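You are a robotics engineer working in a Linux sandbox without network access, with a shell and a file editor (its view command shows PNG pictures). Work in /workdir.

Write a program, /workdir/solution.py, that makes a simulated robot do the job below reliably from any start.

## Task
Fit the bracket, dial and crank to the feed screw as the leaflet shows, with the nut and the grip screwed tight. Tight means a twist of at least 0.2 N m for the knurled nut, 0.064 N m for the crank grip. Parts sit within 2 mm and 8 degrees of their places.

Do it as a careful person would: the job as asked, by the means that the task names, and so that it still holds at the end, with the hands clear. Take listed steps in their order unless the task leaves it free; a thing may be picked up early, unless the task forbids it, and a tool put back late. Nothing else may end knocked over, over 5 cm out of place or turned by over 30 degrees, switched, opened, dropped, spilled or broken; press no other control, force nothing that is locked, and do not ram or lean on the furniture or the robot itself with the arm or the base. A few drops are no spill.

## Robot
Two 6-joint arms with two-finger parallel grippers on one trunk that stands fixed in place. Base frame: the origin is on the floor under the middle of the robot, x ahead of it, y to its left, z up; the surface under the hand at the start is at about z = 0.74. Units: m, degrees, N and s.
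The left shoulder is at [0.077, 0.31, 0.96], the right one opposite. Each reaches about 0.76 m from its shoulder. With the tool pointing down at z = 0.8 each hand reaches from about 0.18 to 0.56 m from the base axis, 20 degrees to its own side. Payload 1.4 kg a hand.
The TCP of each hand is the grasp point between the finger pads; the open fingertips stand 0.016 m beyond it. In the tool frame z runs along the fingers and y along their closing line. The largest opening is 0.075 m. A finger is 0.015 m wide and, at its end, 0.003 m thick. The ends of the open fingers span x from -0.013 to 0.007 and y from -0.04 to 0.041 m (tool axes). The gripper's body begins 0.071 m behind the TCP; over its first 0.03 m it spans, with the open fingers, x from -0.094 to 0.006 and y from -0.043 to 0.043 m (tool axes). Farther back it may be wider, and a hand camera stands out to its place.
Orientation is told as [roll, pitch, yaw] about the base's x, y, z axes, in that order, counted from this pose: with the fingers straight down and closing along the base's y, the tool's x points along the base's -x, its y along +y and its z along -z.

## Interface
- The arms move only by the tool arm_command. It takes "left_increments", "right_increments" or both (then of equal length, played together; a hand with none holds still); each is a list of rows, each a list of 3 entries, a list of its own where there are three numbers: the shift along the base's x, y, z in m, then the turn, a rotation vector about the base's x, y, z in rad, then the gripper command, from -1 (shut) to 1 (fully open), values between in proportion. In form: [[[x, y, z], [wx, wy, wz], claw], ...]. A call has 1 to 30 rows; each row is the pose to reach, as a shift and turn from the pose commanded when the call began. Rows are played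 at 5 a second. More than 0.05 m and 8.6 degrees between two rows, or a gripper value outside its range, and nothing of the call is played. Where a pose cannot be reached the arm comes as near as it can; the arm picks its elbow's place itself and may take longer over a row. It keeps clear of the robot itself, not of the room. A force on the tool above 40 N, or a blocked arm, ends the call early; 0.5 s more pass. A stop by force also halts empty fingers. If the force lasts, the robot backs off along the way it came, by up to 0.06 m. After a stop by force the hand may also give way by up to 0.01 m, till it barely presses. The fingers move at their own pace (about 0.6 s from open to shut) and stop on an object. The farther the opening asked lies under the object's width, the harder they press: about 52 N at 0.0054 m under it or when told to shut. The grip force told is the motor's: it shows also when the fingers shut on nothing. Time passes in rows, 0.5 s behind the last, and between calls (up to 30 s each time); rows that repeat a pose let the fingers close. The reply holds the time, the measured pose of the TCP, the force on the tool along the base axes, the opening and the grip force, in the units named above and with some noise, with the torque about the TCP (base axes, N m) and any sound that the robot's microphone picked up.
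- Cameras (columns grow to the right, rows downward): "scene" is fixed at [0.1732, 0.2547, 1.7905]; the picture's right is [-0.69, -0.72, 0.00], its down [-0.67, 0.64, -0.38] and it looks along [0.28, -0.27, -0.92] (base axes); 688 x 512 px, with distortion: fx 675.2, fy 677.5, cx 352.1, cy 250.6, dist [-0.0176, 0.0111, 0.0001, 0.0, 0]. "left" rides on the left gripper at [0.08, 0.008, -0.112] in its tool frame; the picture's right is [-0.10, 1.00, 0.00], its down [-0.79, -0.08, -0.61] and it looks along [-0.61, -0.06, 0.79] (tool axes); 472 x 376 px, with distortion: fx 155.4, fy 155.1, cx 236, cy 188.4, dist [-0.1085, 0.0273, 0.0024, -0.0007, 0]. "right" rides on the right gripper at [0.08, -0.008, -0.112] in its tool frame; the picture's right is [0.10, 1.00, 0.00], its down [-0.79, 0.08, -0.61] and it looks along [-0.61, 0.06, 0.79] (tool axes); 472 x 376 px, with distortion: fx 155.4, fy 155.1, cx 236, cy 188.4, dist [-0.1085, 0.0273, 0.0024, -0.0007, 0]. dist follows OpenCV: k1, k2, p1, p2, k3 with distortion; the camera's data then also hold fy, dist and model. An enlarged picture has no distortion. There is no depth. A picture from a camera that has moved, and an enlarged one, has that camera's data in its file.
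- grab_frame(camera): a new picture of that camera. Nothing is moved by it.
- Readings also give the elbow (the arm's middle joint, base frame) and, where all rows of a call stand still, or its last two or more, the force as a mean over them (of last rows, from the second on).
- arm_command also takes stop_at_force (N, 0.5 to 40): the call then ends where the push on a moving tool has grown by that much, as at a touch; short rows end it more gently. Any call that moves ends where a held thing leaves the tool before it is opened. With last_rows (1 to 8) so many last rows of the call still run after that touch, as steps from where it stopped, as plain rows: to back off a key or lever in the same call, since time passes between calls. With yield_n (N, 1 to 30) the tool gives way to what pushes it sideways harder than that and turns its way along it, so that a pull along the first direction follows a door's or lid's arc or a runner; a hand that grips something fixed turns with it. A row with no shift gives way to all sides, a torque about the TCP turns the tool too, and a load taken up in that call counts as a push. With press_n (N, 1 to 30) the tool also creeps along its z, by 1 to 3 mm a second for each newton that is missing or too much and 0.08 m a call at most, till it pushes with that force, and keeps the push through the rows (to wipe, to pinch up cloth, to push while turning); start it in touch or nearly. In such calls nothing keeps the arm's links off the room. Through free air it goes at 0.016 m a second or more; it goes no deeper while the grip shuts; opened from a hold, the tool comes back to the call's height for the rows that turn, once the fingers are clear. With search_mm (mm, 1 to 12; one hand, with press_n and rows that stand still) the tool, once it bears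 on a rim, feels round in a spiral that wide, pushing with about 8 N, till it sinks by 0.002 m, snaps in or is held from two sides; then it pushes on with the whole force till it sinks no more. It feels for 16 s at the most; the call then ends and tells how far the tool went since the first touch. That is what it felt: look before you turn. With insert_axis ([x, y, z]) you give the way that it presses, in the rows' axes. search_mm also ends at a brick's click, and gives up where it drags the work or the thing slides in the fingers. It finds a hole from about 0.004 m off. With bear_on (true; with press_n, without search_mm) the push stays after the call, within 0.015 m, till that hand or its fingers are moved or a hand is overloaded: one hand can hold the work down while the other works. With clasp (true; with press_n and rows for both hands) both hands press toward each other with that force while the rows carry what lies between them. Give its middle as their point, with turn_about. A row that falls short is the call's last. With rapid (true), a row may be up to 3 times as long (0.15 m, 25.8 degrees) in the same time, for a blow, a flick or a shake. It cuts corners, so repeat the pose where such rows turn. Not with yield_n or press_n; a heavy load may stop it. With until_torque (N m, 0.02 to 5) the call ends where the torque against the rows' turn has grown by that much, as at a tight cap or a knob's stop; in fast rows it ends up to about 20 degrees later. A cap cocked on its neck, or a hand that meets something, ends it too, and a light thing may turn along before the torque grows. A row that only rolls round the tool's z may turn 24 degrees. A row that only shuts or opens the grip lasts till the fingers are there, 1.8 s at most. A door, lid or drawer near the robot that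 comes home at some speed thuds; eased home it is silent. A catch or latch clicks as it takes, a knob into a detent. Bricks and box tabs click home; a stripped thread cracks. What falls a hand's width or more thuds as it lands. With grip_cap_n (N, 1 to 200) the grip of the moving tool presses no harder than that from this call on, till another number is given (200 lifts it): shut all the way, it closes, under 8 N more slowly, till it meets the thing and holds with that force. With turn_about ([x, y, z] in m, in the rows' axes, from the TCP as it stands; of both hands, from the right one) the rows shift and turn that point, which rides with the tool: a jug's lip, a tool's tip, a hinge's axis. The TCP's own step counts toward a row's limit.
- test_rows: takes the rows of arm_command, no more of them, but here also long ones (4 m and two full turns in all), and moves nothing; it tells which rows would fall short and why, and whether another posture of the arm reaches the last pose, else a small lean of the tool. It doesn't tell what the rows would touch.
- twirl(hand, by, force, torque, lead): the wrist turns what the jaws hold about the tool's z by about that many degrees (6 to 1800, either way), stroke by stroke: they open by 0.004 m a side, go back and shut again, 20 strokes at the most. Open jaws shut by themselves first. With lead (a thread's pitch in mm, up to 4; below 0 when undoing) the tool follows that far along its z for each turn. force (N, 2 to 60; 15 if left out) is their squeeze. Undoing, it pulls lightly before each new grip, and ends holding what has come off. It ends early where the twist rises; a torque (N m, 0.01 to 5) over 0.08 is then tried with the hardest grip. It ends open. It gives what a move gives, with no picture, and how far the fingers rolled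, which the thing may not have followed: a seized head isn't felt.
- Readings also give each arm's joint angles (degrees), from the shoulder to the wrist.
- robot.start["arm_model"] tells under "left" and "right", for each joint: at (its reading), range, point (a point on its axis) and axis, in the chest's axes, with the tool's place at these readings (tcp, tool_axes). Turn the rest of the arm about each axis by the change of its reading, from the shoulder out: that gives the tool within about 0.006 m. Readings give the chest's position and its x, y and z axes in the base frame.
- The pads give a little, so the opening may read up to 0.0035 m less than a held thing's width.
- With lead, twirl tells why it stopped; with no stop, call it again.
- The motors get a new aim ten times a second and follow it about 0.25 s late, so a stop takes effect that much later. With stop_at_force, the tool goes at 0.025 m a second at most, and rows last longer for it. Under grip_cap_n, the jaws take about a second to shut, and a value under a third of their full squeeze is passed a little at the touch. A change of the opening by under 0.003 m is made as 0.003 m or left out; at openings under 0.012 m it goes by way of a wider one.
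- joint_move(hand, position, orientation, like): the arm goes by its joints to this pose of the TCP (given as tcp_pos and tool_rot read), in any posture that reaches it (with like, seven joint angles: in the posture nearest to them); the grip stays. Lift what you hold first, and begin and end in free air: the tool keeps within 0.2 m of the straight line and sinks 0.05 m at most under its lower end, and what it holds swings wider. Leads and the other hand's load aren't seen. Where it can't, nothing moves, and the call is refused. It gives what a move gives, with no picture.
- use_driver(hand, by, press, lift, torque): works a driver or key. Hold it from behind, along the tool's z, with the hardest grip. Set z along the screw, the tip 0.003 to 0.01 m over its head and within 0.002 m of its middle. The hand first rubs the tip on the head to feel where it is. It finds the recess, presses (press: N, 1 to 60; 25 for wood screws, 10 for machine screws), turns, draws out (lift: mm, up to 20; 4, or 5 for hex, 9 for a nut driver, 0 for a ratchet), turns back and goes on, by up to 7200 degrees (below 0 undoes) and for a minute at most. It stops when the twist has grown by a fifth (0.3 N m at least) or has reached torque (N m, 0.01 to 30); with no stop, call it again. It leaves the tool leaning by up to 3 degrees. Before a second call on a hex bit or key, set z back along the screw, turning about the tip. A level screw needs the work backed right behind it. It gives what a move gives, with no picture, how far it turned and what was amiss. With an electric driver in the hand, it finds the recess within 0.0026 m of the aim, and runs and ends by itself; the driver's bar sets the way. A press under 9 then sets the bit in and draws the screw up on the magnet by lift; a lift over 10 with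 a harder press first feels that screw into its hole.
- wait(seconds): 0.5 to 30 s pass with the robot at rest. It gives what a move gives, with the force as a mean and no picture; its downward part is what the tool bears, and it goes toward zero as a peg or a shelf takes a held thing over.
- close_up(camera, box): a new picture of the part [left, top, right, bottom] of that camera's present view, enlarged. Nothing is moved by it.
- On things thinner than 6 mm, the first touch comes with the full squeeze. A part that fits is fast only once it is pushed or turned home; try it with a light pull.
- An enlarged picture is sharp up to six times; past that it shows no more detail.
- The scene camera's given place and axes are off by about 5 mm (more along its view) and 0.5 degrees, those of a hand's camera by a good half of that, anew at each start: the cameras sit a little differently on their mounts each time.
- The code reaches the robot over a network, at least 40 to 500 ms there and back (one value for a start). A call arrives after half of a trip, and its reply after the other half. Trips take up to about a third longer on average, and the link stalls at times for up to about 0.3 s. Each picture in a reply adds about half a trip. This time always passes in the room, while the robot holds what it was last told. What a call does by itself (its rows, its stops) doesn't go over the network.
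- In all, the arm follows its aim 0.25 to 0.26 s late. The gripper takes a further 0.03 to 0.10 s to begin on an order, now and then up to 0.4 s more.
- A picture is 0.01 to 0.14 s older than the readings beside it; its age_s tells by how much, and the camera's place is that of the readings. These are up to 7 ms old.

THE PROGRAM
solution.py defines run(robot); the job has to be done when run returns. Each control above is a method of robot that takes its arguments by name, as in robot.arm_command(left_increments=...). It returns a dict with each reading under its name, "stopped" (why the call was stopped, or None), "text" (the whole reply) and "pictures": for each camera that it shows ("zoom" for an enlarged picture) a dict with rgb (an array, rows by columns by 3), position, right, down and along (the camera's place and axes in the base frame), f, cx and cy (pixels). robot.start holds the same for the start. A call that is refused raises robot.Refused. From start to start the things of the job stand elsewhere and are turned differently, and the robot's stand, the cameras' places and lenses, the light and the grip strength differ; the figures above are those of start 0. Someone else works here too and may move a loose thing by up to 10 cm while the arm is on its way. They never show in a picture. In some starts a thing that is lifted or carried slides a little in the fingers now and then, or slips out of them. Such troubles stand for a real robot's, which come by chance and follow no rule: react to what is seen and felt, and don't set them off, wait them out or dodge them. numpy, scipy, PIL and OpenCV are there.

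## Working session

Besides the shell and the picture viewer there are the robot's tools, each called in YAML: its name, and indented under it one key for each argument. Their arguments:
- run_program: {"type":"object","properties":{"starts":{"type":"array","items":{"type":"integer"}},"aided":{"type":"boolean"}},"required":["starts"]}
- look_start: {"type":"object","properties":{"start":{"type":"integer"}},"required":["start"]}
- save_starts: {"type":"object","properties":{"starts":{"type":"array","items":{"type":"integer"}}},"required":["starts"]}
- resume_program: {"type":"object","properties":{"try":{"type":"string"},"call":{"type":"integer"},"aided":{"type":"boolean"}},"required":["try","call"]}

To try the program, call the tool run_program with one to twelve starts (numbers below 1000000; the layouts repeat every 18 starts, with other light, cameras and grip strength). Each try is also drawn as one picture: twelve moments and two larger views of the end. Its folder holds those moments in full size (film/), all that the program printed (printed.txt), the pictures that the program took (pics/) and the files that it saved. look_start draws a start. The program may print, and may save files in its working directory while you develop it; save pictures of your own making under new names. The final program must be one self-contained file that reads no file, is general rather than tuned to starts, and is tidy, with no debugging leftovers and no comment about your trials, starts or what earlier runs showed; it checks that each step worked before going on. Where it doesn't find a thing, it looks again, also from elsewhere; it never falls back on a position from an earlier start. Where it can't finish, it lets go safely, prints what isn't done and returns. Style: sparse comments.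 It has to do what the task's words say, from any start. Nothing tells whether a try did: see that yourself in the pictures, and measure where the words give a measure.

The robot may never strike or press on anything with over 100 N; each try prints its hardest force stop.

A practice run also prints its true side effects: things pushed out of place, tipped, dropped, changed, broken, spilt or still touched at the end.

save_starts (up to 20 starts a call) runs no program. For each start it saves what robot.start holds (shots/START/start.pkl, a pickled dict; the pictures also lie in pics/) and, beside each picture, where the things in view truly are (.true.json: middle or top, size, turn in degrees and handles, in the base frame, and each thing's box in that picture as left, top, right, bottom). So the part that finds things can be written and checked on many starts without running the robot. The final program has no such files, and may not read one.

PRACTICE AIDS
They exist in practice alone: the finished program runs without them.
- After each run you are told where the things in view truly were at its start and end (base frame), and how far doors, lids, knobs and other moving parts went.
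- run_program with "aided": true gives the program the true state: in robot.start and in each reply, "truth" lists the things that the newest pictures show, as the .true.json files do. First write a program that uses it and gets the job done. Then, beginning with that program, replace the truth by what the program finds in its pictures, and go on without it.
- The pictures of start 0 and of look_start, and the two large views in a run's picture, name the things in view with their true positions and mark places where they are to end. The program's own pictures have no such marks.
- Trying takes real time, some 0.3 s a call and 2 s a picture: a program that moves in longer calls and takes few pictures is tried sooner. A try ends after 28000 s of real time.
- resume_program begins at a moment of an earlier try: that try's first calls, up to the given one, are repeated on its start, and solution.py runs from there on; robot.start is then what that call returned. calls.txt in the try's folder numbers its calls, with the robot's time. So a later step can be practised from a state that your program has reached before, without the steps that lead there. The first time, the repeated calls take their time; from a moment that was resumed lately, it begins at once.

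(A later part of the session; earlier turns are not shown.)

```bash
cd /workdir && cat src/f_bench.py
```

```text
@dataclass(eq=False)
class Part:
    kind: Kind
    seat: float             # height of its foot over the board once fitted
    pose: np.ndarray = None
    home: np.ndarray = None     # where it was last picked up
    fitted: bool = False
    lost: bool = False
    tries: int = 0

    @property
    def body(self):
        return self.kind.shape, self.pose

    @property
    def middle(self):
        return apply(self.pose, UP * self.kind.height * MM / 2)

    def corners(self, margin):
        P = apply(self.pose, self.kind.shape.edges[::7, 0])
        return np.concatenate([P + d * margin for d in np.r_[np.eye(3), -np.eye(3)]])


def entry(part):
    """The height over the board at which a part's foot meets what it goes on."""
    return 0.164 if part.kind is GRIP else 0.181


def spread(shift, z, tilt, turn):
    return np.array([shift * MM, shift * MM, z * MM, *np.radians([tilt, tilt, turn])])


class Bench:
    """What is known of the board and the parts, and the looking and moving that keep it up to date."""

    # Middle, half sides, corner radius, foot and top of what stands fixed, in mm from the screw's foot.
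    HOLDERS = np.array([(0, -270, 14, 14, 0, 0, 14), (0, -145, 20, 4, 0, 0, 7), (0, -185, 20, 4, 0, 0, 7),
                        (-115, 110, 0, 0, 9, 0, 16), (-115, 170, 0, 0, 9, 0, 16), (-105, 250, 0, 0, 11, 0, 10),
                        (-5, 250, 0, 0, 6, 0, 12), (-115, -110, 0, 0, 13, 0, 11), (-115, -175, 0, 0, 7, 0, 11),
                        (-115, -240, 0, 0, 4, 0, 10)]) * MM
    FIXTURES = np.r_[HOLDERS, np.array([(0, 0, 900, 900, 0, -900, -15), (-35, 0, 140, 360, 0, -900, 0),
                                        (0, 0, 27, 33, 0, 0, 26), (230, 0, 95, 300, 0, -900, 260)]) * MM]
    SPINDLE = np.array([(0, 0, 0, 0, 13, 0, 92), (0, 0, 0, 0, 7, 0, 181)]) * MM
    TRUNK = np.array([(0, 0, 185, 395, 0, 815, 872), (60, 300, 0, 0, 55, 860, 1000), (60, -300, 0, 0, 55, 860, 1000)]) * MM

    def __init__(self, robot):
        self.robot = robot
        self.arms = [Arm(robot, "left"), Arm(robot, "right")]
        self.base = None
        self.tint = {}
        self.parts = [Part(kind, seat * MM) for kind, seat in STEPS]

    @property
    def crank(self):
        return next(p for p in self.parts if p.kind is CRANK)

    def other(self, arm):
        return self.arms[arm is self.arms[0]]

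    def seat(self, part, yaw=0):
        at = apply(self.base, UP * part.seat)
        if part.kind is GRIP:
            at[:2] = apply(self.crank.pose, [THROW, 0, 0])[:2]
        return frame(at, self.base[:3, :3] @ rot_z(yaw))

    def threaded(self, part, depth=0.002):
        """Whether a part is on the screw, or in the crank's hole, by that depth at least."""
        off = gap(part.pose, self.seat(part))
        return norm(off[:2]) < 0.006 and -0.006 < off[2] < entry(part) - part.seat - depth and tilt_of(part.pose) < 30

    # Seeing

    def landmarks(self):
        return [(BOARD, self.base), (SCREW, self.base)]

    def bodies(self, but=None):
        return [p.body for p in self.parts if p.pose is not None and p is not but]

    def dress(self, view, arm=None):
        if arm:
            view.T = arm.pose @ arm.mount
        view.covers = [(hand(a.opening), a.pose) for a in self.arms]
        return view

    def match_board(self, view, pivot, doubt, base):
        """The move that lays the board on the picture, its covariance and support."""
        marks, rest = [(BOARD, base), (SCREW, base)], self.bodies()
        starts = [np.eye(4)]
        if np.trace(doubt[3:, 3:]) > 0.014 ** 2:
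            starts += seek(view, marks, pivot, doubt, rest, 2)
        found = []
        for start in starts:
            move, cov, support = fit([view], [(s, start @ T) for s, T in marks], pivot, 9 * doubt,
                                     [(s, start @ T) for s, T in rest], 9, spread(1.5, 1.5, 0.4, 0.4), 0.7)
            found.append((move @ start, 3 * cov + np.diag(spread(0.15, 0.15, 0.04, 0.04) ** 2), support))
        return max(found, key=lambda f: f[2])

    def look(self, arm):
        """A picture whose board shows where the hand truly is."""
        view = self.dress(arm.picture())
        pose = arm.pose
        for wider in (0, 1):
            doubt = arm.doubt() + wider * np.diag(spread(4, 4, 1.2, 1.2) ** 2)
            move, cov, support = self.match_board(view, pose[:3, 3], doubt, self.base)
            note("look", arm.side, support, gap(inv(move) @ pose, pose), view=view, bodies=[(s, move @ T) for s, T in self.landmarks()])
            if support > 0.45:
                arm.learn(inv(move) @ pose, cov)
                break
        return self.dress(view, arm)

    def find_board(self):
        for x, y, pitch in [(0.34, 0.2, 10), (0.36, 0.14, 25), (0.3, 0.3, 5), (0.4, 0.22, 20)]:
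            for arm in self.arms:
                if arm.pose[2, 3] < 1.0:
                    arm.follow([arm.above(arm.pose, 1.01 - arm.pose[2, 3])])
                arm.follow([frame([x, y * arm.sign, 1.04], hand_axes(-10 * arm.sign, pitch))], hold=2)
            views = [self.dress(arm.picture()) for arm in self.arms]
            best = 0.5, None, None
            for guess in guess_board(views, 0.25) + guess_board(views, 0.04):
                moves, covs, supports = zip(*(self.match_board(v, a.read[:3, 3], a.doubt() + np.diag(spread(12, 0, 0, 2) ** 2), guess)
                                              for a, v in zip(self.arms, views)))
                note("board", guess[:2, 3], supports)
                if min(supports) > best[0]:
                    best = min(supports), [inv(move @ guess) @ a.read for a, move in zip(self.arms, moves)], covs
                if best[0] > 0.6:
                    break
            if best[1]:
                return self.set_board(*best[1:])
        raise Trouble("the board with the feed screw wasn't found")

    def set_board(self, tools, covs):
        """Places the board where it best agrees with both hands, whose poses against it are known."""
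        read, local = (np.array([complex(*T[:2, 3]) for T in poses]) for poses in ([a.read for a in self.arms], tools))
        turn = np.angle((read[0] - read[1]) / (local[0] - local[1]))
        at = (read - local * np.exp(1j * turn)).mean()
        self.base = frame([at.real, at.imag, BOARD_TOP], rot(UP * turn))
        for arm, tool, cov in zip(self.arms, tools, covs):
            arm.learn(self.base @ tool, cov)

    def calibrate(self, arm):
        """Finds how the camera sits on the hand, from the fingertips against the board."""
        shape = fingertips(arm.opening)
        for x, y in [(-0.09, 0.2), (-0.12, 0.14), (-0.06, 0.26)]:
            self.travel(arm, self.stance(arm, x, y * arm.sign, 0.12))
            self.look(arm)
            tips = [shape.edges[shape.edges[:, 0, 1] * side > 0, 0] for side in (1, -1)]
            views = [arm.zoom(apply(arm.pose, P[P[:, 2] > -0.005])) for P in tips]
            for v in views:
                v.T = arm.camera
            T, support = locate(views, shape, [np.eye(4)], 0.009, spread(2.5, 3.5, 0.25, 0.25))
            note("mount", arm.side, support, gap(T, np.eye(4)), view=views[0], bodies=[(shape, T)])
            if support > 0.6:
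                arm.remount(inv(T) @ arm.camera)
                return
        raise Trouble(f"the {arm.side} fingertips weren't seen")

    def stance(self, arm, x, y, z):
        """The steepest pose for looking down from about this place over the board."""
        at = apply(self.base, [x, y, z])
        inward = unit((arm.chain.root - at) * [1, 1, 0])
        poses = [frame(at + inward * back, hand_axes(0, pitch))
                 for back in np.arange(0, 0.3, 0.03) for pitch in (5, 15)]
        return poses[np.argmax(arm.room(poses) > 4)]

    def off_board(self, point):
        """How far outside the board's edge a point lies, and the way out."""
        x, y, _ = apply(inv(self.base), point)
        far, way = max([(-0.175 - x, (-1, 0)), (x - 0.105, (1, 0)), (y - 0.36, (0, 1)), (-0.36 - y, (0, -1))])
        return far, self.base[:3, :2] @ way

    def measure(self, view, part, reach, turns=(0,), tilt=0):
        """A loose part's pose from an enlarged picture: on one of the floors, or leaning on the board's edge."""
        kind, others = part.kind, self.landmarks() + self.bodies(part)
        middle, ray = UP * kind.height * MM / 2, part.middle - view.eye
        turn, radius = 8 if kind.period or 0 < tilt < 180 else 0, kind.width / 2 * MM
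        yaw = bearing(part.pose[:2, 2]) if 0 < tilt < 180 else heading_of(part.pose) if kind.period else 0

        def along(z, lean=None):
            poses = [resting(kind, UP * (BOARD_TOP + z * MM), yaw + t, tilt) for t in turns]
            mid = apply(poses[0], middle)
            at = view.eye + ray * (mid[2] - view.eye[2]) / ray[2]
            return [nudge(T, np.r_[at - mid, np.zeros(3) if lean is None else lean], mid) for T in poses]

        found = []
        for z in (-15, 0) if tilt else (-15, 0, 5.5 if kind is GRIP else 7):
            guesses = along(z)
            far = self.off_board(apply(guesses[0], middle))[0]
            if far > 0 if z < 0 else far < 0.006:
                T, support = locate([view], kind.shape, guesses, reach, spread(8, 0.3, 2 if turn and tilt else 0.2, turn), others)
                spots = apply(inv(self.base) @ T, [(x * MM, 0, 0) for x, _, _ in kind.bulk]) * [1, 1, 0]
                aside = self.distances(spots, self.HOLDERS).min()
                if tilt or (aside < 0.004) == (z > 0):
                    found.append((T, support))
                if not tilt and z == 0 and aside < radius and support < 0.8:
                    T, support = locate([view], kind.shape, along(3.5), reach, spread(3, 3, 6, turn), others)
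                    found.append((T, support - 0.08))
        far, way = self.off_board(part.middle)
        if tilt in (0, 180) and -0.012 < far < 2 * radius + 0.01 and way[0] < 0.5:
            for lean in (np.arange(12, 40, 12) if reach > 0.012 else [None]):
                guesses = along(-5, np.cross(UP, way) * np.radians(lean)) if lean else [part.pose]
                T, support = locate([view], kind.shape, guesses, reach, spread(3, 3, 8, turn), others)
                found.append((T, support - 0.05))
        T, support = max(found, key=lambda f: f[1], default=(part.pose, 0))
        if kind in FACES and support > 0.5:
            T = FACES[kind](view, T)
        note("measure", kind.name, tilt, [f[1] for f in found], apply(inv(self.base), T[:3, 3]), tilt_of(T), yaw_of(T), view=view, bodies=[(kind.shape, T)])
        return T, support

    def identify(self, view, part, lying):
        """The pose and support of a part that may lie any way round."""
        kind = part.kind
        turns = np.arange(0, kind.period, 15 if kind is BRACKET else 180) if kind.period else [0]
        found = [self.measure(view, part, 0.018, turns)]
        for tilt in RESTS.get(kind, ()):
            if tilt == 180 and (lying or kind is NUT or found[0][1] < 0.7):
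                found.append(self.measure(view, part, 0.018, turns, tilt))
            elif lying and max(f[1] for f in found) < 0.8:
                found.append(self.measure(view, part, 0.018, np.arange(0, 360, 15), tilt))
        return max(found, key=lambda f: f[1])

    def spot(self, arm, lying=False):
        """Looks for the parts whose places aren't known, from where the arm is."""
        view = self.look(arm)
        missing = {p.kind for p in self.parts if p.pose is None}
        hints = []
        for kind in (k for k in KINDS if k in missing):
            racked = kind in RACKED and not lying
            for score, T in scan(view, self.base, kind, 8 if racked else 4):
                aside = self.distances(apply(inv(self.base), T[:3, 3]), self.HOLDERS)
                if score > 0.15 and aside < 0.012 if racked else score > (0.15 if lying else 0.25):
                    hints.append((score * (0.6 if kind in (GRIP, CRANK) else 1), kind, T))
        for score, kind, T in sorted(hints, key=lambda h: -h[0]):
            part = next((p for p in self.parts if p.kind is kind and p.pose is None), None)
            ray = apply(T, UP * kind.height * MM) - view.eye
            floor = view.eye + ray * (BOARD_TOP + MM - view.eye[2]) / ray[2]
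            x = apply(inv(self.base), T[:3, 3])[0]
            if part is None or not -0.3 < x < 0.135 or not view.clear(floor[None], self.landmarks() + self.bodies())[0]:
                continue
            part.pose = T
            zoom = self.dress(arm.zoom(part.corners(0.02)))
            part.pose, support = self.identify(zoom, part, lying)
            a = np.arange(24) * np.pi / 12
            face = np.c_[np.cos(a), np.sin(a), 0 * a] * np.mean(kind.face) * MM + UP * kind.height * MM
            if tilt_of(part.pose) > 45:
                face = (face - UP * kind.height * MM / 2) * [1, 1, 0] + UP * kind.height * MM / 2
            colour = likeness(view.sample(view.project(apply(part.pose, face))), board_tint(view, self.base), kind).mean()
            note("spot", kind.name, score, support, colour, tilt_of(part.pose))
            astray = kind in RACKED and (tilt_of(part.pose) > 5 or part.pose[2, 3] < BOARD_TOP + 0.003)
            if support < 0.66 or colour < (0.1 if support < 0.8 else 0.03) or astray and not lying:
                part.pose = None

    def survey(self, wanted, near=None):
        """Looks from one place after another till the wanted parts are found; first round the point `near`."""
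        places = [(arm, x, y * arm.sign, z)
                  for x, y, z in [(-0.11, 0.2, 0.19), (-0.13, 0.06, 0.24), (-0.05, 0.33, 0.17), (-0.2, 0.2, 0.19),
                                  (-0.02, 0.16, 0.15), (-0.15, 0.42, 0.19)] for arm in self.arms]
        if near is not None:
            x, y, _ = apply(inv(self.base), near)
            places.sort(key=lambda p: np.hypot(p[1] + 0.04 - x, p[2] - y))
            places.insert(0, (self.arms[int(near[1] < 0)], x - 0.04, y, 0.17 if abs(y) > 0.12 else 0.24))
        for arm, *place in places:
            if all(p.pose is not None for p in wanted):
                return
            self.park(self.other(arm))
            self.travel(arm, self.stance(arm, *place))
            self.spot(arm, near is not None)

    # Keeping clear

    def obstacles(self, but=()):
        back, rows = inv(self.base), []
        for p in self.parts:
            if p.pose is None or p in but:
                continue
            T = back @ p.pose
            if tilt_of(T) < 45:
                rows += [(*apply(T, [x * MM, 0, 0])[:2], 0, 0, r * MM, T[2, 3],
                          apply(T, [x * MM, 0, top * MM])[2] + r * MM * norm(T[2, :2])) for x, r, top in p.kind.bulk]
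            else:
                P, mid = apply(back, p.corners(0)), apply(back, p.middle)[:2]
                rows.append((*mid, 0, 0, np.linalg.norm(P[:, :2] - mid, axis=1).max(), P[:, 2].min(), P[:, 2].max()))
        rows += [(*apply(back, [x, y, 0])[:2], a, b, r, z0 - BOARD_TOP, z1 - BOARD_TOP)
                 for x, y, a, b, r, z0, z1 in self.TRUNK]
        return np.r_[rows, self.FIXTURES]

    @staticmethod
    def distances(P, blocks):
        x, y, z = (P[..., i, None] for i in range(3))
        cx, cy, a, b, r, z0, z1 = blocks.T
        side = np.hypot(np.maximum(np.abs(x - cx) - a, 0), np.maximum(np.abs(y - cy) - b, 0)) - r
        over = np.maximum(z - z1, z0 - z)
        return (np.hypot(np.maximum(side, 0), np.maximum(over, 0)) + np.minimum(np.maximum(side, over), 0)).min(-1)

    def clearance(self, poses, balls, blocks):
        T = inv(self.base) @ np.array(poses)
        P = balls[:, :3] @ T[:, :3, :3].transpose(0, 2, 1) + T[:, None, :3, 3]
        return (self.distances(P, blocks) - balls[:, 3]).min(1)

    def limb_clearance(self, arm, q, blocks):
        balls = arm.chain.limb(q)
        return (self.distances(apply(inv(self.base), balls[..., :3]), blocks) - balls[..., 3]).min(1)

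    @staticmethod
    def apart(moving, standing):
        """The gap between each row of one arm's balls and all of the other's."""
        standing = standing.reshape(-1, 4)
        flat = moving.reshape(-1, 4)
        gaps = cdist(flat[:, :3], standing[:, :3]) - standing[:, 3] - flat[:, 3:]
        return gaps.reshape(len(moving), -1).min(1)

    def route(self, arm, goal):
        """The clearest way to a pose: its poses, and how far each keeps from the things around."""
        start, balls, other, load = arm.pose, hand_balls(arm.opening), self.other(arm).balls(), arm.load
        if load:
            points = apply(arm.held, load.kind.shape.edges[::9, 0])
            balls = np.r_[balls, np.c_[points, np.full(len(points), 0.003)]]
        blocks = np.r_[self.obstacles([load]), self.SPINDLE]

        def room(q):
            clear = np.minimum(self.clearance(arm.poses(q), balls, blocks), self.limb_clearance(arm, q, blocks))
            return clear, np.minimum(clear, self.apart(arm.chain.balls(q, arm.opening), other) - 0.04)

        ends = room(arm.chain.solve(arm.readings([start, goal]))[0])[1]
        found = []
        for back, high in [(None, 0), *((b, h) for b in (0, 0.05, 0.11) for h in (0.88, 0.94, 1.0, 1.05))]:
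            vias = [] if back is None else [
                nudge(T, np.r_[unit(arm.chain.root - T[:3, 3])[:2] * back, max(0, high - T[2, 3]), 0, 0, 0])
                for T in (start, goal)]
            q, spare = arm.chain.solve(arm.readings([start, *vias, goal]))
            if vias and spare[1:-1].min() < min(3, spare[0], spare[-1]) - 0.5:
                continue
            q = np.concatenate([np.linspace(a, b, int(np.abs(b - a).max() / 0.05) + 2)[1:] for a, b in zip(q, q[1:])])
            path = arm.poses(q)
            way = np.cumsum(np.linalg.norm(np.diff(np.r_[[start], path][:, :3, 3], axis=0), axis=1))
            wanted = np.minimum(0.025, np.minimum(ends[0] + 0.3 * way, ends[1] + 0.3 * (way[-1] - way)))
            clear, free = room(q)
            lack = max(0, (wanted - free).max() - 0.002)
            found.append((lack + 0.005 * way[-1], [*path[:-1], goal], clear))
            if lack == 0:
                break
        return min(found, key=lambda f: f[0])[1:]

    def travel(self, arm, goal, polite=False):
        """Takes the hand to a pose, slowly where it passes close. The other hand makes room, unless polite."""
        other = self.other(arm)
        if arm.room([goal])[0] < -5:
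            raise Trouble(f"the {arm.side} arm can't reach where it has to go")
        for _ in range(3):
            if norm(gap(goal, arm.pose) * [1, 1, 1, 0.1, 0.1, 0.1]) < 0.008:
                return
            path, clear = self.route(arm, goal)
            if not polite and self.apart(arm.balls(path), other.balls()).min() < 0.075:
                self.park(other)
                path, clear = self.route(arm, goal)
            note("travel", arm.side, goal[:3, 3], clear[[0, clear.argmin(), -1]])
            if clear.min() < min(clear[0], 0) - 0.002:
                raise Trouble(f"the {arm.side} arm has no clear way")
            pace = np.clip(0.25 + clear / 0.05, 0.3, 1)
            stopped = arm.follow(path, 0.03 * pace, 0.11 * pace, hold=2)
            if not stopped or norm(gap(goal, arm.pose)[:3]) < 0.012:
                return
            if "other arm" not in stopped or polite:
                break
            self.park(other)
        raise Trouble(f"the {arm.side} arm was stopped on its way: {stopped}")

    def park(self, arm):
        self.travel(arm, frame([0.29, 0.43 * arm.sign, 1.03], hand_axes(10 * arm.sign, 15)), polite=True)
```

```bash
cd /workdir && cat src/g_plan.py src/i_job.py
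```

```text
def gape(kind):
    """How wide the fingers open for a part, in mm."""
    return round(max(kind.width, kind.flange) + 14)


def grasp(kind, yaw, pitch):
    """The tool in a part's frame, with the pads' ends on the part's axis."""
    R = hand_axes(yaw, pitch)
    beyond = 0 if pitch > 55 else 4 if kind.height > 24 else 1
    point = rot_z(yaw) @ [beyond, 0, kind.hold + 7.6] + [22 * (kind is CRANK), 0, 0]
    return frame(point * MM - R @ PAD, R)


def dip(tool, floor):
    """How much higher a hand has to be for its fingertips to clear a floor."""
    return max(0, floor + 0.6 * MM - apply(tool, [FINGER_CORNER, (-0.005, 0, 0.016)])[:, 2].min())


@dataclass
class Plan:
    merit: float
    arm: Arm
    grasp: np.ndarray
    target: np.ndarray      # where the part is to go


class Planner(Bench):
    """Chooses hand, lean and heading by reach and room."""

    def ease(self, arm, poses, lift, opening, blocks):
        """How well the hand can be at each pose and lifted above it; 0 is just enough, 10 is plenty."""
        both = [*poses, *(raised(T, lift) for T in poses)]
        room = arm.room(both) - np.repeat([3, 0.5], len(poses))
        clear = np.minimum(self.clearance(both, hand_balls(opening), blocks),
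                           self.limb_clearance(arm, arm.chain.solve(both)[0], blocks) - 0.005)
        return np.minimum(np.minimum(room * 0.8, 10), np.where(clear < 0, clear / MM, 4 + clear / MM)).reshape(2, -1).min(0)

    def pick_ease(self, arm, part, poses):
        aside = np.array([abs(wrap(heading_of(T) - bearing(T[:3, 3] - arm.chain.root))) for T in poses])
        blocks = self.obstacles([part])
        if not self.threaded(part):
            blocks = np.r_[blocks, self.SPINDLE]
        return self.ease(arm, poses, 0.035, gape(part.kind), blocks) * (1 - aside / 600)

    def place_ease(self, arm, part, poses):
        """The ease of hand poses that hold a part on its seat."""
        top = part.pose[2, 3] - BOARD_TOP if self.threaded(part) else entry(part) + 0.015
        blocks = self.obstacles([p for p in self.parts if p.fitted or p is part])
        return self.ease(arm, poses, top + 0.005 - part.seat, gape(part.kind), blocks)

    def grasps(self, kind, pose, pitch):
        """The ways to close on a part with the hand at about this lean."""
        tilt = tilt_of(pose)
        yaws = range(0, 360, 180 if kind is CRANK else 10)
        if tilt > 135:
            lift = max(0, kind.height - 10 - kind.hold) * MM
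            return [overturned(kind) @ raised(grasp(kind, yaw, pitch), lift) for yaw in yaws
                    if kind is not BRACKET or abs(wrap(yaw, 180)) < 25]
        ways = [grasp(kind, bearing(-pose[2, :2]), tilt + pitch)] if tilt > 45 else [grasp(kind, yaw, pitch) for yaw in yaws]
        foot = apply(inv(self.base), [*pose[:2, 3], lowest(kind, pose)])
        floor = foot[2] + BOARD_TOP if tilt > 45 or foot[2] < 0.003 else 0
        return [inv(pose) @ raised(pose @ G, dip(pose @ G, floor)) for G in ways]

    def yaws(self, part, G):
        """The turns that a part may be given on the screw."""
        if part.kind is BRACKET:
            return np.array([90, -90])
        if part.kind is CRANK:
            return np.array([-90] if self.threaded(part) else [-90, -115, -130, -150, -65, -50, -30])
        return np.arange(-120, 121, 10) - heading_of(G)

    def plan(self, part, pose):
        """The best way to take the part from that pose straight to the screw."""
        kind, tilt, threaded = part.kind, tilt_of(pose), self.threaded(part)
        if tilt > 135:
            return None
        pitches = np.array([70, 80, 90]) - tilt if tilt > 45 else (45, 60, 72) if threaded else (45, 40, 52)
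        best = Plan(-np.inf, None, None, None)
        for arm, pitch in product(self.arms, pitches):
            grasps = self.grasps(kind, pose, pitch)
            picks = self.pick_ease(arm, part, [pose @ G for G in grasps])
            for i in np.argsort(-picks)[:None if kind.period else 1]:
                if picks[i] < max(0, best.merit - 2):
                    break
                G = grasps[i]
                yaws = self.yaws(part, G)
                targets = [self.seat(part, yaw) for yaw in yaws]
                places = self.place_ease(arm, part, [T @ G for T in targets])
                aside = np.abs(wrap(yaws + heading_of(G) + 35 * arm.sign - 40 * (kind in THREADS)))
                merit = np.minimum(places, picks[i]) + 0.1 * (places + picks[i]) - 0.01 * aside - 0.05 * abs(pitch - pitches[0])
                if kind is CRANK:
                    merit += 4 * (yaws == -90)
                j = np.where(places >= 0, merit, -np.inf).argmax()
                if places[j] >= 0 and merit[j] > best.merit:
                    best = Plan(merit[j], arm, G, targets[j])
        return best if best.arm else None

    def free_spots(self, part):
        """Empty patches of the board, the handiest first."""
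        blocks = np.r_[self.obstacles([part]), self.SPINDLE]
        spots = np.array(list(product(np.arange(-0.14, 0.07, 0.035), np.arange(-0.315, 0.32, 0.035), [0.004])))
        size = max(part.kind.height / 2, *(abs(x) + r for x, r, _ in part.kind.bulk)) * MM
        spots = spots[self.distances(spots, blocks[blocks[:, 6] > MM]) > size + 0.012] * [1, 1, 0]
        return sorted(apply(self.base, spots), key=lambda p: 0.3 * norm(p - part.pose[:3, 3])
                      + min(abs(norm((p - a.chain.root)[:2]) - 0.36) for a in self.arms))

    def puts(self, arm, part, G, spot, tilts):
        """The ways to set a held part down at a spot with one of these tilts, as (ease, pose)."""
        poses = []
        for tilt, heading in product(tilts, range(-110, 111, 20)):
            if tilt % 180 == 0:
                pose = resting(part.kind, spot, 0, tilt)
                poses.append(nudge(pose, np.r_[0, 0, 0, UP * np.radians(heading - heading_of(pose @ G))]))
            else:
                # A nut that stood on its head is left leaning a little that way, and drops flat when let go.
                lean = 8 * (part.kind is NUT and tilt_of(part.pose) > 135)
                poses += [resting(part.kind, spot, heading + side, tilt + lean) @ frame(R=rot_z(side - heading_of(G)))
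                          for side in (0, 180)]
        poses = [raised(T, min(dip(T @ G, BOARD_TOP), 0.004)) for T in poses]
        ease = self.pick_ease(arm, part, [T @ G for T in poses])
        return sorted(((e, T) for e, T in zip(ease, poses) if e >= 2), key=lambda p: -p[0])

    def picks(self, part):
        """The best ways to take a part up, whatever is to follow."""
        pitches = (0, 15, 30, 45) if tilt_of(part.pose) < 135 else (52, 48) if part.kind is NUT else (48, 35)
        found = []
        for arm in self.arms:
            grasps = [G for pitch in pitches for G in self.grasps(part.kind, part.pose, pitch)]
            ease = self.pick_ease(arm, part, [part.pose @ G for G in grasps])
            found += [Plan(ease[i], arm, grasps[i], None) for i in np.argsort(-ease)[:3 if part.kind.period else 1]
                      if ease[i] >= 0]
        return sorted(found, key=lambda p: -p.merit)

    def plan_ferry(self, part):
        """A way to set the part down on the board, upright or on its side, so that it can go on from there."""
        tilts = [t for t in (0, *RESTS.get(part.kind, ())) if t < 180 and (t or part.kind is not GRIP)]
        picks, best = self.picks(part)[:3], None
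        for spot, pick in product(self.free_spots(part)[:40], picks):
            for put, target in self.puts(pick.arm, part, pick.grasp, spot, tilts)[:6]:
                ease = min(put, pick.merit + 3)
                if best and ease <= best.merit:
                    break
                onward = self.plan(part, target)
                if onward and (not best or onward.merit > best.merit):
                    best = Plan(min(ease, onward.merit), pick.arm, pick.grasp, target)
                if best and best.merit >= min(6, pick.merit + 3):
                    return best
        return best

    def plan_handover(self, giver):
        """Where to hold a part out so that the other hand gets it from its top side, and that hand's grasp."""
        part, taker, opening = giver.load, self.other(giver), gape(giver.load.kind)
        balls, back, G = hand_balls(opening), frame([0, 0, -0.04]), inv(giver.held)

        def swept(T):
            return np.concatenate([np.c_[apply(T @ frame([0, 0, -d]), balls[:, :3]), balls[:, 3]] for d in (0, 0.02, 0.04)])

        ways = [frame([x, 0, 0]) @ W for pitch in (10, 22, 34, 45) for W in self.grasps(part.kind, self.base, pitch)
                for x in ((-0.03, -0.022, 0.02) if part.kind is CRANK else (0,))]
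        gaps = self.apart(np.array([swept(W) for W in ways]), swept(G))
        places = [(x, y, z) for x in (0.3, 0.37) for y in (-0.1, 0, 0.1) for z in (0.9, 0.96)]
        poses = np.array([frame(places[i % len(places)], R) for i, R in enumerate(Rotation.random(8000, 0).as_matrix())])
        blocks = np.r_[self.obstacles([part]), self.SPINDLE]

        def ease(arm, tools):
            both = np.concatenate([tools, tools @ back])
            q, room = arm.chain.solve(both)
            clear = np.minimum(self.clearance(both, balls, blocks), self.limb_clearance(arm, q, blocks))
            return np.minimum(room - 4, clear / MM - 10).reshape(2, -1).min(0)

        giving = ease(giver, poses @ G)
        poses, giving = poses[giving > 0], giving[giving > 0]
        best = Plan(0, None, None, None)
        for i in np.argsort(-gaps)[:40:2] if len(ways) > 40 else np.argsort(-gaps):
            if gaps[i] < 0.002 or not len(poses):
                break
            merit = np.minimum(np.minimum(giving, ease(taker, poses @ ways[i])), min(gaps[i] / MM * 2, 20))
            for j in np.argsort(-merit)[:5]:
                limbs = giver.chain.limb(giver.chain.solve([poses[j] @ G])[0])
                if merit[j] > best.merit and self.apart(taker.balls([poses[j] @ ways[i]]), limbs)[0] > 0.04:
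                    best = Plan(merit[j], taker, ways[i], poses[j])
        if not best.arm:
            raise Trouble(f"the {part.kind.name} can't be passed to the other hand")
        return best

    def sweep(self, arm, part, G):
        """The longest run of turns, falling, through which the hand can hold a part on its thread."""
        yaws = np.arange(130, -131, -5) - heading_of(G)
        poses = [self.seat(part, yaw) @ G for yaw in yaws]
        ease = self.ease(arm, poses, 0.01, gape(part.kind), self.obstacles([p for p in self.parts if p.fitted or p is part]))
        rates = np.abs(np.gradient(arm.chain.solve(poses)[0], axis=0)).max(1) / np.radians(5)
        good = yaws[(ease > 1) & (rates < 1.9)]
        return max(np.split(good, np.flatnonzero(np.diff(good) < -6) + 1), key=len)

    def plan_strokes(self, part):
        """The hand, grasp and turns for screwing a part down."""
        options = [(arm, frame(np.array([1 + (pitch - 45) / 6, 0, -2]) * MM) @ grasp(part.kind, 0, pitch), pitch)
                   for pitch in (45, 55, 65, 75) for arm in self.arms]
        sweeps = [self.sweep(arm, part, G) for arm, G, _ in options]
        i = np.argmax([min(len(s), 29) - 0.1 * o[2] for s, o in zip(sweeps, options)])
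        if len(sweeps[i]) < 8:
            raise Trouble(f"no hand can turn the {part.kind.name}")
        cut = max(0, len(sweeps[i]) - 29) // 2
        return *options[i][:2], sweeps[i][cut:cut + 29]


class Job(Fitter):
    def __init__(self, robot):
        super().__init__(robot)
        self.crank_face = "up"      # both faces look alike, so it is "unknown" after a fall, and may prove "down"

    def prepare(self):
        self.find_board()
        for arm in self.arms:
            self.calibrate(arm)
        self.survey(self.parts)

    def advance(self, part):
        """One step with a part: onto the screw, down its thread, right way up, or to a handier place."""
        threaded, trial = self.threaded(part), part.kind is GRIP and self.crank_face == "unknown"
        if part.kind in THREADS and threaded and not trial:
            return self.screw_down(part)
        plan = self.plan(part, part.pose)
        ferry = None if threaded or plan and plan.merit >= 1 or tilt_of(part.pose) > 135 and part.kind is not NUT else self.plan_ferry(part)
        if ferry and (not plan or ferry.merit > plan.merit + 1):
            plan = ferry
        plan = plan or next(iter(self.picks(part) if tilt_of(part.pose) > 135 else []), None)
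        if not plan:
            raise Trouble(f"no hand can take the {part.kind.name} where it lies")
        note("PLAN", part.kind.name, "ferry" if plan is ferry else "", plan.arm.side, plan.merit, "pitch", tilt_of(plan.grasp @ frame(R=TOOL_DOWN)), heading_of(part.pose @ plan.grasp))
        arm = plan.arm
        self.take(arm, part, plan.grasp)
        if part is self.crank and self.crank_face == "down":
            self.lift_off(arm)
            arm.held, self.crank_face = arm.held @ overturned(CRANK), "unknown"
            self.hand_over(arm)
        elif plan.target is None:
            self.hand_over(arm)
        elif plan is ferry:
            self.set_down(arm, plan.target)
        elif trial:
            self.crank_face = "up" if self.try_thread(arm) else "down"
            self.crank.fitted, self.crank.lost = False, True
            self.put_aside(arm)
        else:
            self.slide_on(arm, plan.target)

    def free_hands(self):
        for arm in self.arms:
            if arm.load:
                self.put_aside(arm)
            elif arm.claw < -0.9 or self.clearance([arm.pose], hand_balls(arm.opening), np.r_[self.obstacles(), self.SPINDLE])[0] < 0.015:
                self.release(arm, 0.04)

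    def search(self, part):
        """Finds a part anew: on the screw if it was last near there, else round where it was."""
        near, seat = self.base[:3, 3] if part.pose is None else part.pose[:3, 3], self.seat(part)
        if part.pose is not None and norm((near - seat[:3, 3])[:2]) < 0.02 and near[2] > seat[2, 3] - 0.01:
            part.pose = raised(self.seat(part, yaw_of(part.pose)), min(near[2] - BOARD_TOP, entry(part) - 0.005) - part.seat)
            try:
                return self.check_seat(part, self.arms)
            except Lost:
                pass
        part.pose = None
        self.survey([part], near)
        if part.pose is None:
            raise Lost(f"the {part.kind.name} wasn't found")
        if part is self.crank and part.home is not None and norm(gap(part.pose, part.home) * [1, 1, 3, 0, 0, 0.04]) > 0.016:
            self.crank_face = "unknown"

    def due(self):
        """The part to work on: the next in the leaflet's order, or the grip to try a fallen crank with."""
        if self.crank.fitted and self.crank_face == "unknown":
            return self.parts[-1]
        return next((p for p in self.parts if not p.fitted), None)

    def assemble(self):
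        trouble = None
        while part := self.due():
            part.tries += 1
            if part.tries > 16:
                raise trouble or Trouble(f"the {part.kind.name} doesn't sit in its place")
            try:
                checkpoint(self, f"p{self.parts.index(part)}_{part.tries}")
                if trouble:
                    self.free_hands()
                if part.lost or part.pose is None:
                    self.search(part)
                    part.lost, trouble = False, None
                if part is self.crank and self.crank_face == "down":
                    part.fitted = False
                if not part.fitted:
                    self.advance(part)
                trouble = None
            except (Trouble, self.robot.Refused) as e:
                note("TROUBLE", type(e).__name__, e)
                truth(self, TRUE[part.kind])
                if isinstance(e, Lost) and part.pose is None:
                    raise
                part.lost = part.lost or isinstance(e, Lost) or trouble is not None
                trouble = e
                raise_in_dev(self)

    def finish(self):
        for again in (False, True):
            try:
                return self.centre_crank()
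            except (Trouble, self.robot.Refused) as trouble:
                note("TROUBLE", trouble)
                if again:
                    raise Trouble(f"the crank isn't straight on its square, as {trouble}")
                self.free_hands()

    def withdraw(self):
        if self.base is not None:
            self.free_hands()
            for arm in self.arms:
                self.park(arm)


def run(robot):
    job = Job(Counted(robot))
    try:
        job.prepare()
        job.assemble()
        job.finish()
    except (Trouble, robot.Refused) as trouble:
        print(f"Stopped: {trouble}. Not fitted:", ", ".join(p.kind.name for p in job.parts if not p.fitted) or "none")
        note("GAVE UP", trouble)
    try:
        job.withdraw()
    except (Trouble, robot.Refused) as trouble:
        print(f"The hands aren't quite clear: {trouble}")
```

```bash
cd /workdir && sed -n 1,300p src/h_work.py
```

```text
class Handler(Planner):
    """Picks parts up, measures them in the hand and sets them down."""

    def glide(self, arm, goal, step=0.005, within=1.2 * MM, clear=False):
        """Goes to a pose nearly above or below, trimming the lag on the way. False if it is held up.

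        clear: the way is known to be free."""
        level = raised(goal, max(0, arm.pose[2, 3] - goal[2, 3]))
        off = gap(level, arm.pose)
        if norm(off[:2]) > 0.008 or norm(off[3:]) > 0.07:
            arm.follow([level], 0.01, 0.05)
        aim = arm.readings([goal])[0]
        drop = aim[2, 3] - arm.read[2, 3]
        count = int(abs(drop) / step) + 1
        for k in range(1, count + (7 if clear else 4)):
            want = raised(aim, -drop * max(1 - k / count, 0))
            move = gap(want, arm.read)
            if k > count and norm(move[:3] * [1, 1, 0.4 if clear else 0.8]) < within:
                break
            if norm(move[:3]) > 0.03 or norm(move[3:]) > 0.12:
                return False
            for again in range(4):
                if arm.steer(want, 0 if again or k > count else drop / count):
                    return False
                note("  glide", arm.pose[2, 3] - BOARD_TOP, gap(want, arm.read), gap(arm.command, arm.read)[:3], arm.force / 1e3, round(np.degrees(arm.q[2])))
                off = gap(arm.read, want)
                if clear or (drop > 0 or off[2] < 0.003) and (again or not arm.load or norm(off[:2]) < 1.3 * MM):
                    break
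                if again == 3 or again and gap(arm.read, arm.command)[2] > 0.006:
                    return False
        return arm.read[2, 3] - aim[2, 3] < 0.0025

    def in_sight(self, arm, tool, part, pose):
        """The share of a part at that pose that no other thing hides from a hand's camera."""
        arm.lens.T = tool @ arm.mount
        return arm.lens.clear(apply(pose, part.kind.shape.edges[::3, 0]), self.landmarks() + self.bodies(part)).mean()

    def find_held(self, arm, part, views, loose, pivots, others):
        """Updates how a part sits between the fingers; it may have slid or pivoted there."""
        pose, (across, axis, along) = arm.pose @ arm.held, arm.pose[:3, :3].T

        def attempt(turns, slides):
            guesses = [nudge(pose, np.r_[across * a + along * b, axis * turn], apply(arm.pose, PAD))
                       for turn in turns for a in slides for b in slides]
            return locate(views, part.kind.shape, guesses, 0.006, spread(loose, loose, 0.2, 0.2), others, axis * pivots)

        T, support = attempt([0], [0])
        for enough, turns, slides in [(0.68, np.arange(-4, 5) * 0.035, [0]), (0.58, np.arange(-4, 5) * 0.15, np.arange(-2, 3) * 0.009)]:
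            if support < enough and pivots > 0.03:
                wider = attempt(turns, slides)
                if wider[1] > support + 0.05:
                    T, support = wider
        note("held", support, gap(T, pose), "at", apply(inv(self.base), T[:3, 3]), tilt_of(T), views=views, bodies=[(part.kind.shape, T), *others])
        if support > 0.48:
            part.pose, arm.held = T, inv(arm.pose) @ T
        return support > 0.48

    def in_hand(self, arm, part, pivots=0.05):
        part.pose = arm.pose @ arm.held
        view = self.dress(arm.zoom(part.corners(0.008)), arm)
        seen = self.find_held(arm, part, [view], 2, pivots, self.landmarks() + self.bodies(part))
        if seen and part.kind is NUT and 45 < tilt_of(part.pose) < 135 and (pose := read_boss(view, part.pose)) is not part.pose:
            part.pose, arm.held = pose, inv(arm.pose) @ pose
            raise Trouble("the nut lies the other way round")
        return seen

    def overlook(self, arm, tool, part, carried=False):
        """The lowest pose above a grasp from which the hand's camera has the part in sight."""
        poses = [arm.above(tool, rise) for rise in (0.035, 0.06, 0.08)]
        shown = [self.in_sight(arm, T, part, T @ arm.held if carried else part.pose) for T in poses]
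        return poses[np.argmax(np.minimum(shown, 0.85))]

    def approach(self, arm, part, G):
        """Brings the open fingers round a part."""
        kind, threaded = part.kind, self.threaded(part)
        arm.jaws(gape(kind) * MM)
        self.travel(arm, arm.above(part.pose @ G, 0.035) if threaded else self.overlook(arm, part.pose @ G, part))
        self.look(arm)
        if not threaded:
            view = self.dress(arm.zoom(part.corners(0.015)), arm)
            pose, support = self.measure(view, part, 0.012, tilt=nearest_rest(kind, part.pose))
            if support < 0.55:
                raise Lost(f"the {kind.name} isn't where it was")
            if not kind.period:
                pose = pose @ frame(R=rot_z(yaw_of(inv(pose) @ part.pose)))
            moved, part.pose = gap(pose, part.pose), pose
            note("moved", moved)
            if norm(moved[:3]) > 0.015 or norm(moved[3:]) > 0.25:
                raise Trouble(f"the {kind.name} lies otherwise than it seemed")
        if gap(arm.pose, part.pose @ G)[2] > 0.045:
            arm.follow([raised(part.pose @ G, 0.025)], 0.01, 0.05)
        for again in (False, True):
            free = self.glide(arm, part.pose @ G, 0.008)
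            arm.held = inv(arm.pose) @ part.pose
            hidden = not threaded and self.in_sight(arm, arm.pose, part, part.pose) < 0.5
            seen = hidden or self.in_hand(arm, part, 0.02) or threaded
            off = gap(arm.pose, part.pose @ G)[:3]
            if not seen or again and not free and off[2] > 0.004:
                raise Lost(f"the fingers didn't get round the {kind.name}")
            if norm(off * [1, 1, 2]) < 2.5 * MM:
                break

    def close_on(self, arm, part):
        arm.jaws(0, grip_cap_n=25)
        note("width", arm.width * 1e3, self.robot.last[arm.side + "_grasp_force"])
        if not any(-5 < arm.width / MM - width < 3 for width in (part.kind.width, part.kind.flange) if width):
            raise Lost(f"the fingers didn't close on the {part.kind.name}")
        arm.load, arm.held = part, inv(arm.pose) @ part.pose

    def take(self, arm, part, G):
        self.approach(arm, part, G)
        self.close_on(arm, part)
        part.home = part.pose
        if not self.threaded(part):
            arm.follow([raised(arm.pose, 0.02), self.overlook(arm, arm.pose, part, True)], 0.01)
            if not self.in_hand(arm, part):
                raise Trouble(f"the {part.kind.name} sits oddly in the fingers")
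        note("grasp miss", gap(arm.held, inv(G)))

    def let_go(self, arm):
        kind, arm.load = arm.load.kind if arm.load else None, None
        arm.jaws(max(gape(kind) * MM if kind else 0, min(arm.width + 0.014 * (arm.claw < -0.9), 0.075)))

    def release(self, arm, rise):
        self.let_go(arm)
        arm.follow([arm.above(arm.pose, rise)], 0.02)

    def set_down(self, arm, target):
        part = arm.load
        for shift in np.array([(0, 0), (-1.5, 0), (1.5, 0), (0, 1.5), (0, -1.5)]) * MM:
            self.travel(arm, raised(target, 0.02) @ inv(arm.held))
            self.look(arm)
            self.in_hand(arm, part)
            self.glide(arm, nudge(target, np.r_[shift, 0.5 * MM, 0, 0, 0]) @ inv(arm.held), within=1.5 * MM)
            note("set down", gap(part.pose, target))
            if gap(part.pose, target)[2] < 0.005:
                break
        self.let_go(arm)
        arm.follow([raised(arm.pose, 0.02), self.overlook(arm, arm.pose, part)], 0.02)
        view = self.dress(arm.zoom(part.corners(0.02)), arm)
        part.pose, support = self.measure(view, part, 0.012, tilt=nearest_rest(part.kind, target))
        truth(self, TRUE[part.kind])
        if support < 0.55:
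            raise Lost(f"the {part.kind.name} didn't stay where it was set down")

    def lift_off(self, arm):
        """Raises a held part that is on or over its place till it is free."""
        part = arm.load
        if norm(gap(part.pose, self.seat(part))[:2]) < 0.02:
            free = raised(arm.pose, max(0.005, BOARD_TOP + entry(part) + 0.008 - part.pose[2, 3]))
            self.glide(arm, free, clear=True, within=0.004)
            arm.follow([arm.above(free, 0.012)], 0.01)

    def put_aside(self, arm):
        """Frees a hand that holds a part."""
        part, G = arm.load, inv(arm.held)
        if self.threaded(part, 0.004 if part.kind in THREADS else 0.008):
            part.lost = True
            return self.release(arm, 0.2 - part.seat)
        self.lift_off(arm)
        if part.kind is GRIP and tilt_of(part.home) < 10 and self.pick_ease(arm, part, [part.home @ G])[0] > -2:
            return self.set_down(arm, part.home)
        rests = [t for t in RESTS.get(part.kind, ()) if t < 180]
        for tilts in ([0], rests, [180]) if part.kind is not GRIP else [rests]:
            for spot in self.free_spots(part)[:40] if tilts else []:
                for _, target in self.puts(arm, part, G, spot, tilts):
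                    return self.set_down(arm, target)
        self.set_down(arm, part.home)

    def hand_over(self, giver):
        """Turns a held part over by passing it to the other hand, which sets it down."""
        part = giver.load
        plan = self.plan_handover(giver)
        taker = plan.arm
        note("HANDOVER", plan.merit, plan.target[:3, 3], tilt_of(plan.target), "pitch", tilt_of(plan.grasp @ frame(R=TOOL_DOWN)))

        def tool(back):
            return part.pose @ plan.grasp @ frame([0, 0, -back])

        taker.jaws(gape(part.kind) * MM)
        self.travel(giver, plan.target @ inv(giver.held))
        self.look(giver)
        self.in_hand(giver, part)
        self.travel(taker, tool(0.04), polite=True)
        self.look(taker)
        try:
            for back in (0.02, 0, 0):
                view = self.dress(taker.zoom(part.corners(0.012)), taker)
                pose, support = locate([view], part.kind.shape, [part.pose], 0.01, spread(3, 3, 1.5, 1.5))
                note("offered", support, gap(pose, part.pose), view=view, bodies=[(part.kind.shape, pose)])
                if support < 0.5:
                    raise Trouble(f"the {part.kind.name} can't be made out in the other hand")
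                part.pose = pose
                if norm(gap(tool(back), taker.pose)[:3]) > 0.008 and taker.follow([tool(back)], 0.008, 0.05):
                    raise Trouble(f"the {taker.side} hand can't get at the {part.kind.name}")
                taker.trim(tool(back))
            self.close_on(taker, part)
            self.let_go(giver)
        finally:
            empty = taker if giver.load else giver
            self.let_go(empty)
            empty.follow([empty.pose @ frame([0, 0, -0.045])], 0.01)
        if not self.in_hand(taker, part):
            raise Trouble(f"the {part.kind.name} sits oddly in the fingers")
        self.put_aside(taker)


class Arc:
    """The way of a hand round a part on its thread, with the turns at which a stroke pauses."""

    def __init__(self, arm, grasp, base, yaws, door, foot):
        self.arm, self.grasp, self.axes = arm, grasp, base[:3, :3]
        self.yaw = self.door = door     # the turn at which the hand can come and go
        self.stops = np.linspace(yaws[0], yaws[-1], int((yaws[0] - yaws[-1]) / 40) + 2)
        self.feet = np.tile(foot, (len(self.stops), 1))     # where the hand finds the part from each
        self.idle = np.zeros(len(self.stops))               # the twist that the joints' friction shows there

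    def foot(self, yaw):
        return np.array([np.interp(-yaw, -self.stops, c) for c in self.feet.T])

    def tool(self, yaw):
        return frame(self.foot(yaw), self.axes @ rot_z(yaw)) @ self.grasp

    def turn(self, yaw, lift=0.0, sink=0.0):
        shares = np.linspace(0, 1, int(abs(yaw - self.yaw) / 6) + 2)
        poses = [raised(self.tool(self.yaw + s * (yaw - self.yaw)), lift * min(1, 2 - 2 * s) - s * sink) for s in shares]
        self.yaw, self.feet = yaw, self.feet - UP * sink
        return self.arm.swing(poses, hold=1)

    def twist(self):
        """The torque on the hand about the part's axis."""
        return self.arm.moment[2] + np.cross(self.arm.pose[:3, 3] - self.foot(self.yaw), self.arm.force)[2]


class Fitter(Handler):
    """Sets parts on the screw, with the free hand's camera watching from the side."""

    def watch(self, arm, tools, point):
        """Brings the free hand's camera to where it sees the point across the working hand's line of sight."""
        helper, ahead = self.other(arm), heading_of(tools[0])
        poses = [helper.pose]
        for heading, far, high, pitch, squint in product(range(-110, 111, 20), (0.22, 0.27, 0.33), (0.03, 0.09),
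                                                         (30, 50), (-35, 0, 35)):
            if heading * helper.sign < 35 and abs(wrap(heading - ahead, 180)) > 35:
                R = hand_axes(heading + squint, pitch)
                poses.append(frame(point + rot_z(heading) @ [-far, 0, high] - R @ helper.mount[:3, 3], R))
        rays = point - (poses @ helper.mount)[:, :3, 3]
        across = np.abs(np.cross(unit(rays), rot_z(ahead)[:, 0])[:, 2])
        merit = (across - 1.5 * np.linalg.norm(rays, axis=1) + 0.1 * np.minimum(helper.room(poses) - 5, 0)
                 + 20 * np.minimum(self.clearance(poses, hand_balls(75), np.r_[self.obstacles(), self.SPINDLE]) - 0.04, 0)
                 + 20 * np.minimum(self.apart(helper.balls(poses), arm.balls(tools)) - 0.065, 0))
        merit[0] += 0.15
        points = point + np.array(list(product((-1, 0, 1), (-1, 0, 1), (-2, -1, 0, 1)))) * 0.022
        best = -np.inf, None
        for i in np.argsort(-merit)[:40]:
            helper.lens.T = poses[i] @ helper.mount
            best = max(best, (merit[i] + helper.lens.clear(points, [(hand(75), poses[i])]).mean(), i))
        note("watch", best[1], best[0], across[best[1]], norm(rays[best[1]]))
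        if helper.opening < 70:
            helper.jaws(0.075)
        if best[1]:
            self.travel(helper, poses[best[1]], polite=True)
            self.look(helper)

    def register(self, view, shape, pose, others, reach, loose):
        """Sets a camera's place right by a thing whose place is known."""
        T, support = locate([view], shape, [pose], reach, loose, others, least=0.02)
        note("  sight", support, gap(T, pose)[:3])
        if support > 0.35:
            view.T = pose @ inv(T) @ view.T

    def sights(self, arms, part, points):
        """Enlarged pictures, each with its camera's place set right by the stack and then by what the part goes on."""
        stack = [p for p in self.parts if p.fitted and p is not part and p.kind not in (CRANK, WASHER, GRIP)]
        whole = Group([(SCREW, np.eye(4)), *((p.kind.shape, inv(self.base) @ p.pose) for p in stack)])
        rest = [(BOARD, self.base), *(p.body for p in self.parts if p.pose is not None and p not in stack)]
        if part.kind in THREADS:
            points = np.r_[points, apply(self.base, [(x, y, 0.138) for x in (-0.02, 0.02) for y in (-0.02, 0.02)])]
        for a in arms:
            if np.abs(a.q - a.fixes[-1][0]).max() > 0.35:
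                self.look(a)
        views = [self.dress(a.zoom(points), a) for a in arms]
        for v in views:
            self.register(v, whole, self.base, rest, 0.004, spread(1.5, 1.5, 0.01, 0.01))
        shape, pose = SCREW, self.base
        if part.kind is GRIP:
            self.find_standing(self.crank, views)
            shape, pose = self.crank.body
        for v in views:
            others = [b for b in self.landmarks() + self.bodies() if b[0] is not shape]
            self.register(v, shape, pose, others, 0.001, spread(0.5, 0.2, 0.01, 0.01))
        return views

    def gauge(self, arm, pivots):
        """Measures the held part against what it goes on, from both hands. Returns by how much it was off."""
        part = arm.load
        part.pose = arm.pose @ arm.held
        before, mouth = gap(part.pose, self.seat(part)), np.r_[self.seat(part)[:2, 3], BOARD_TOP + entry(part)]
```

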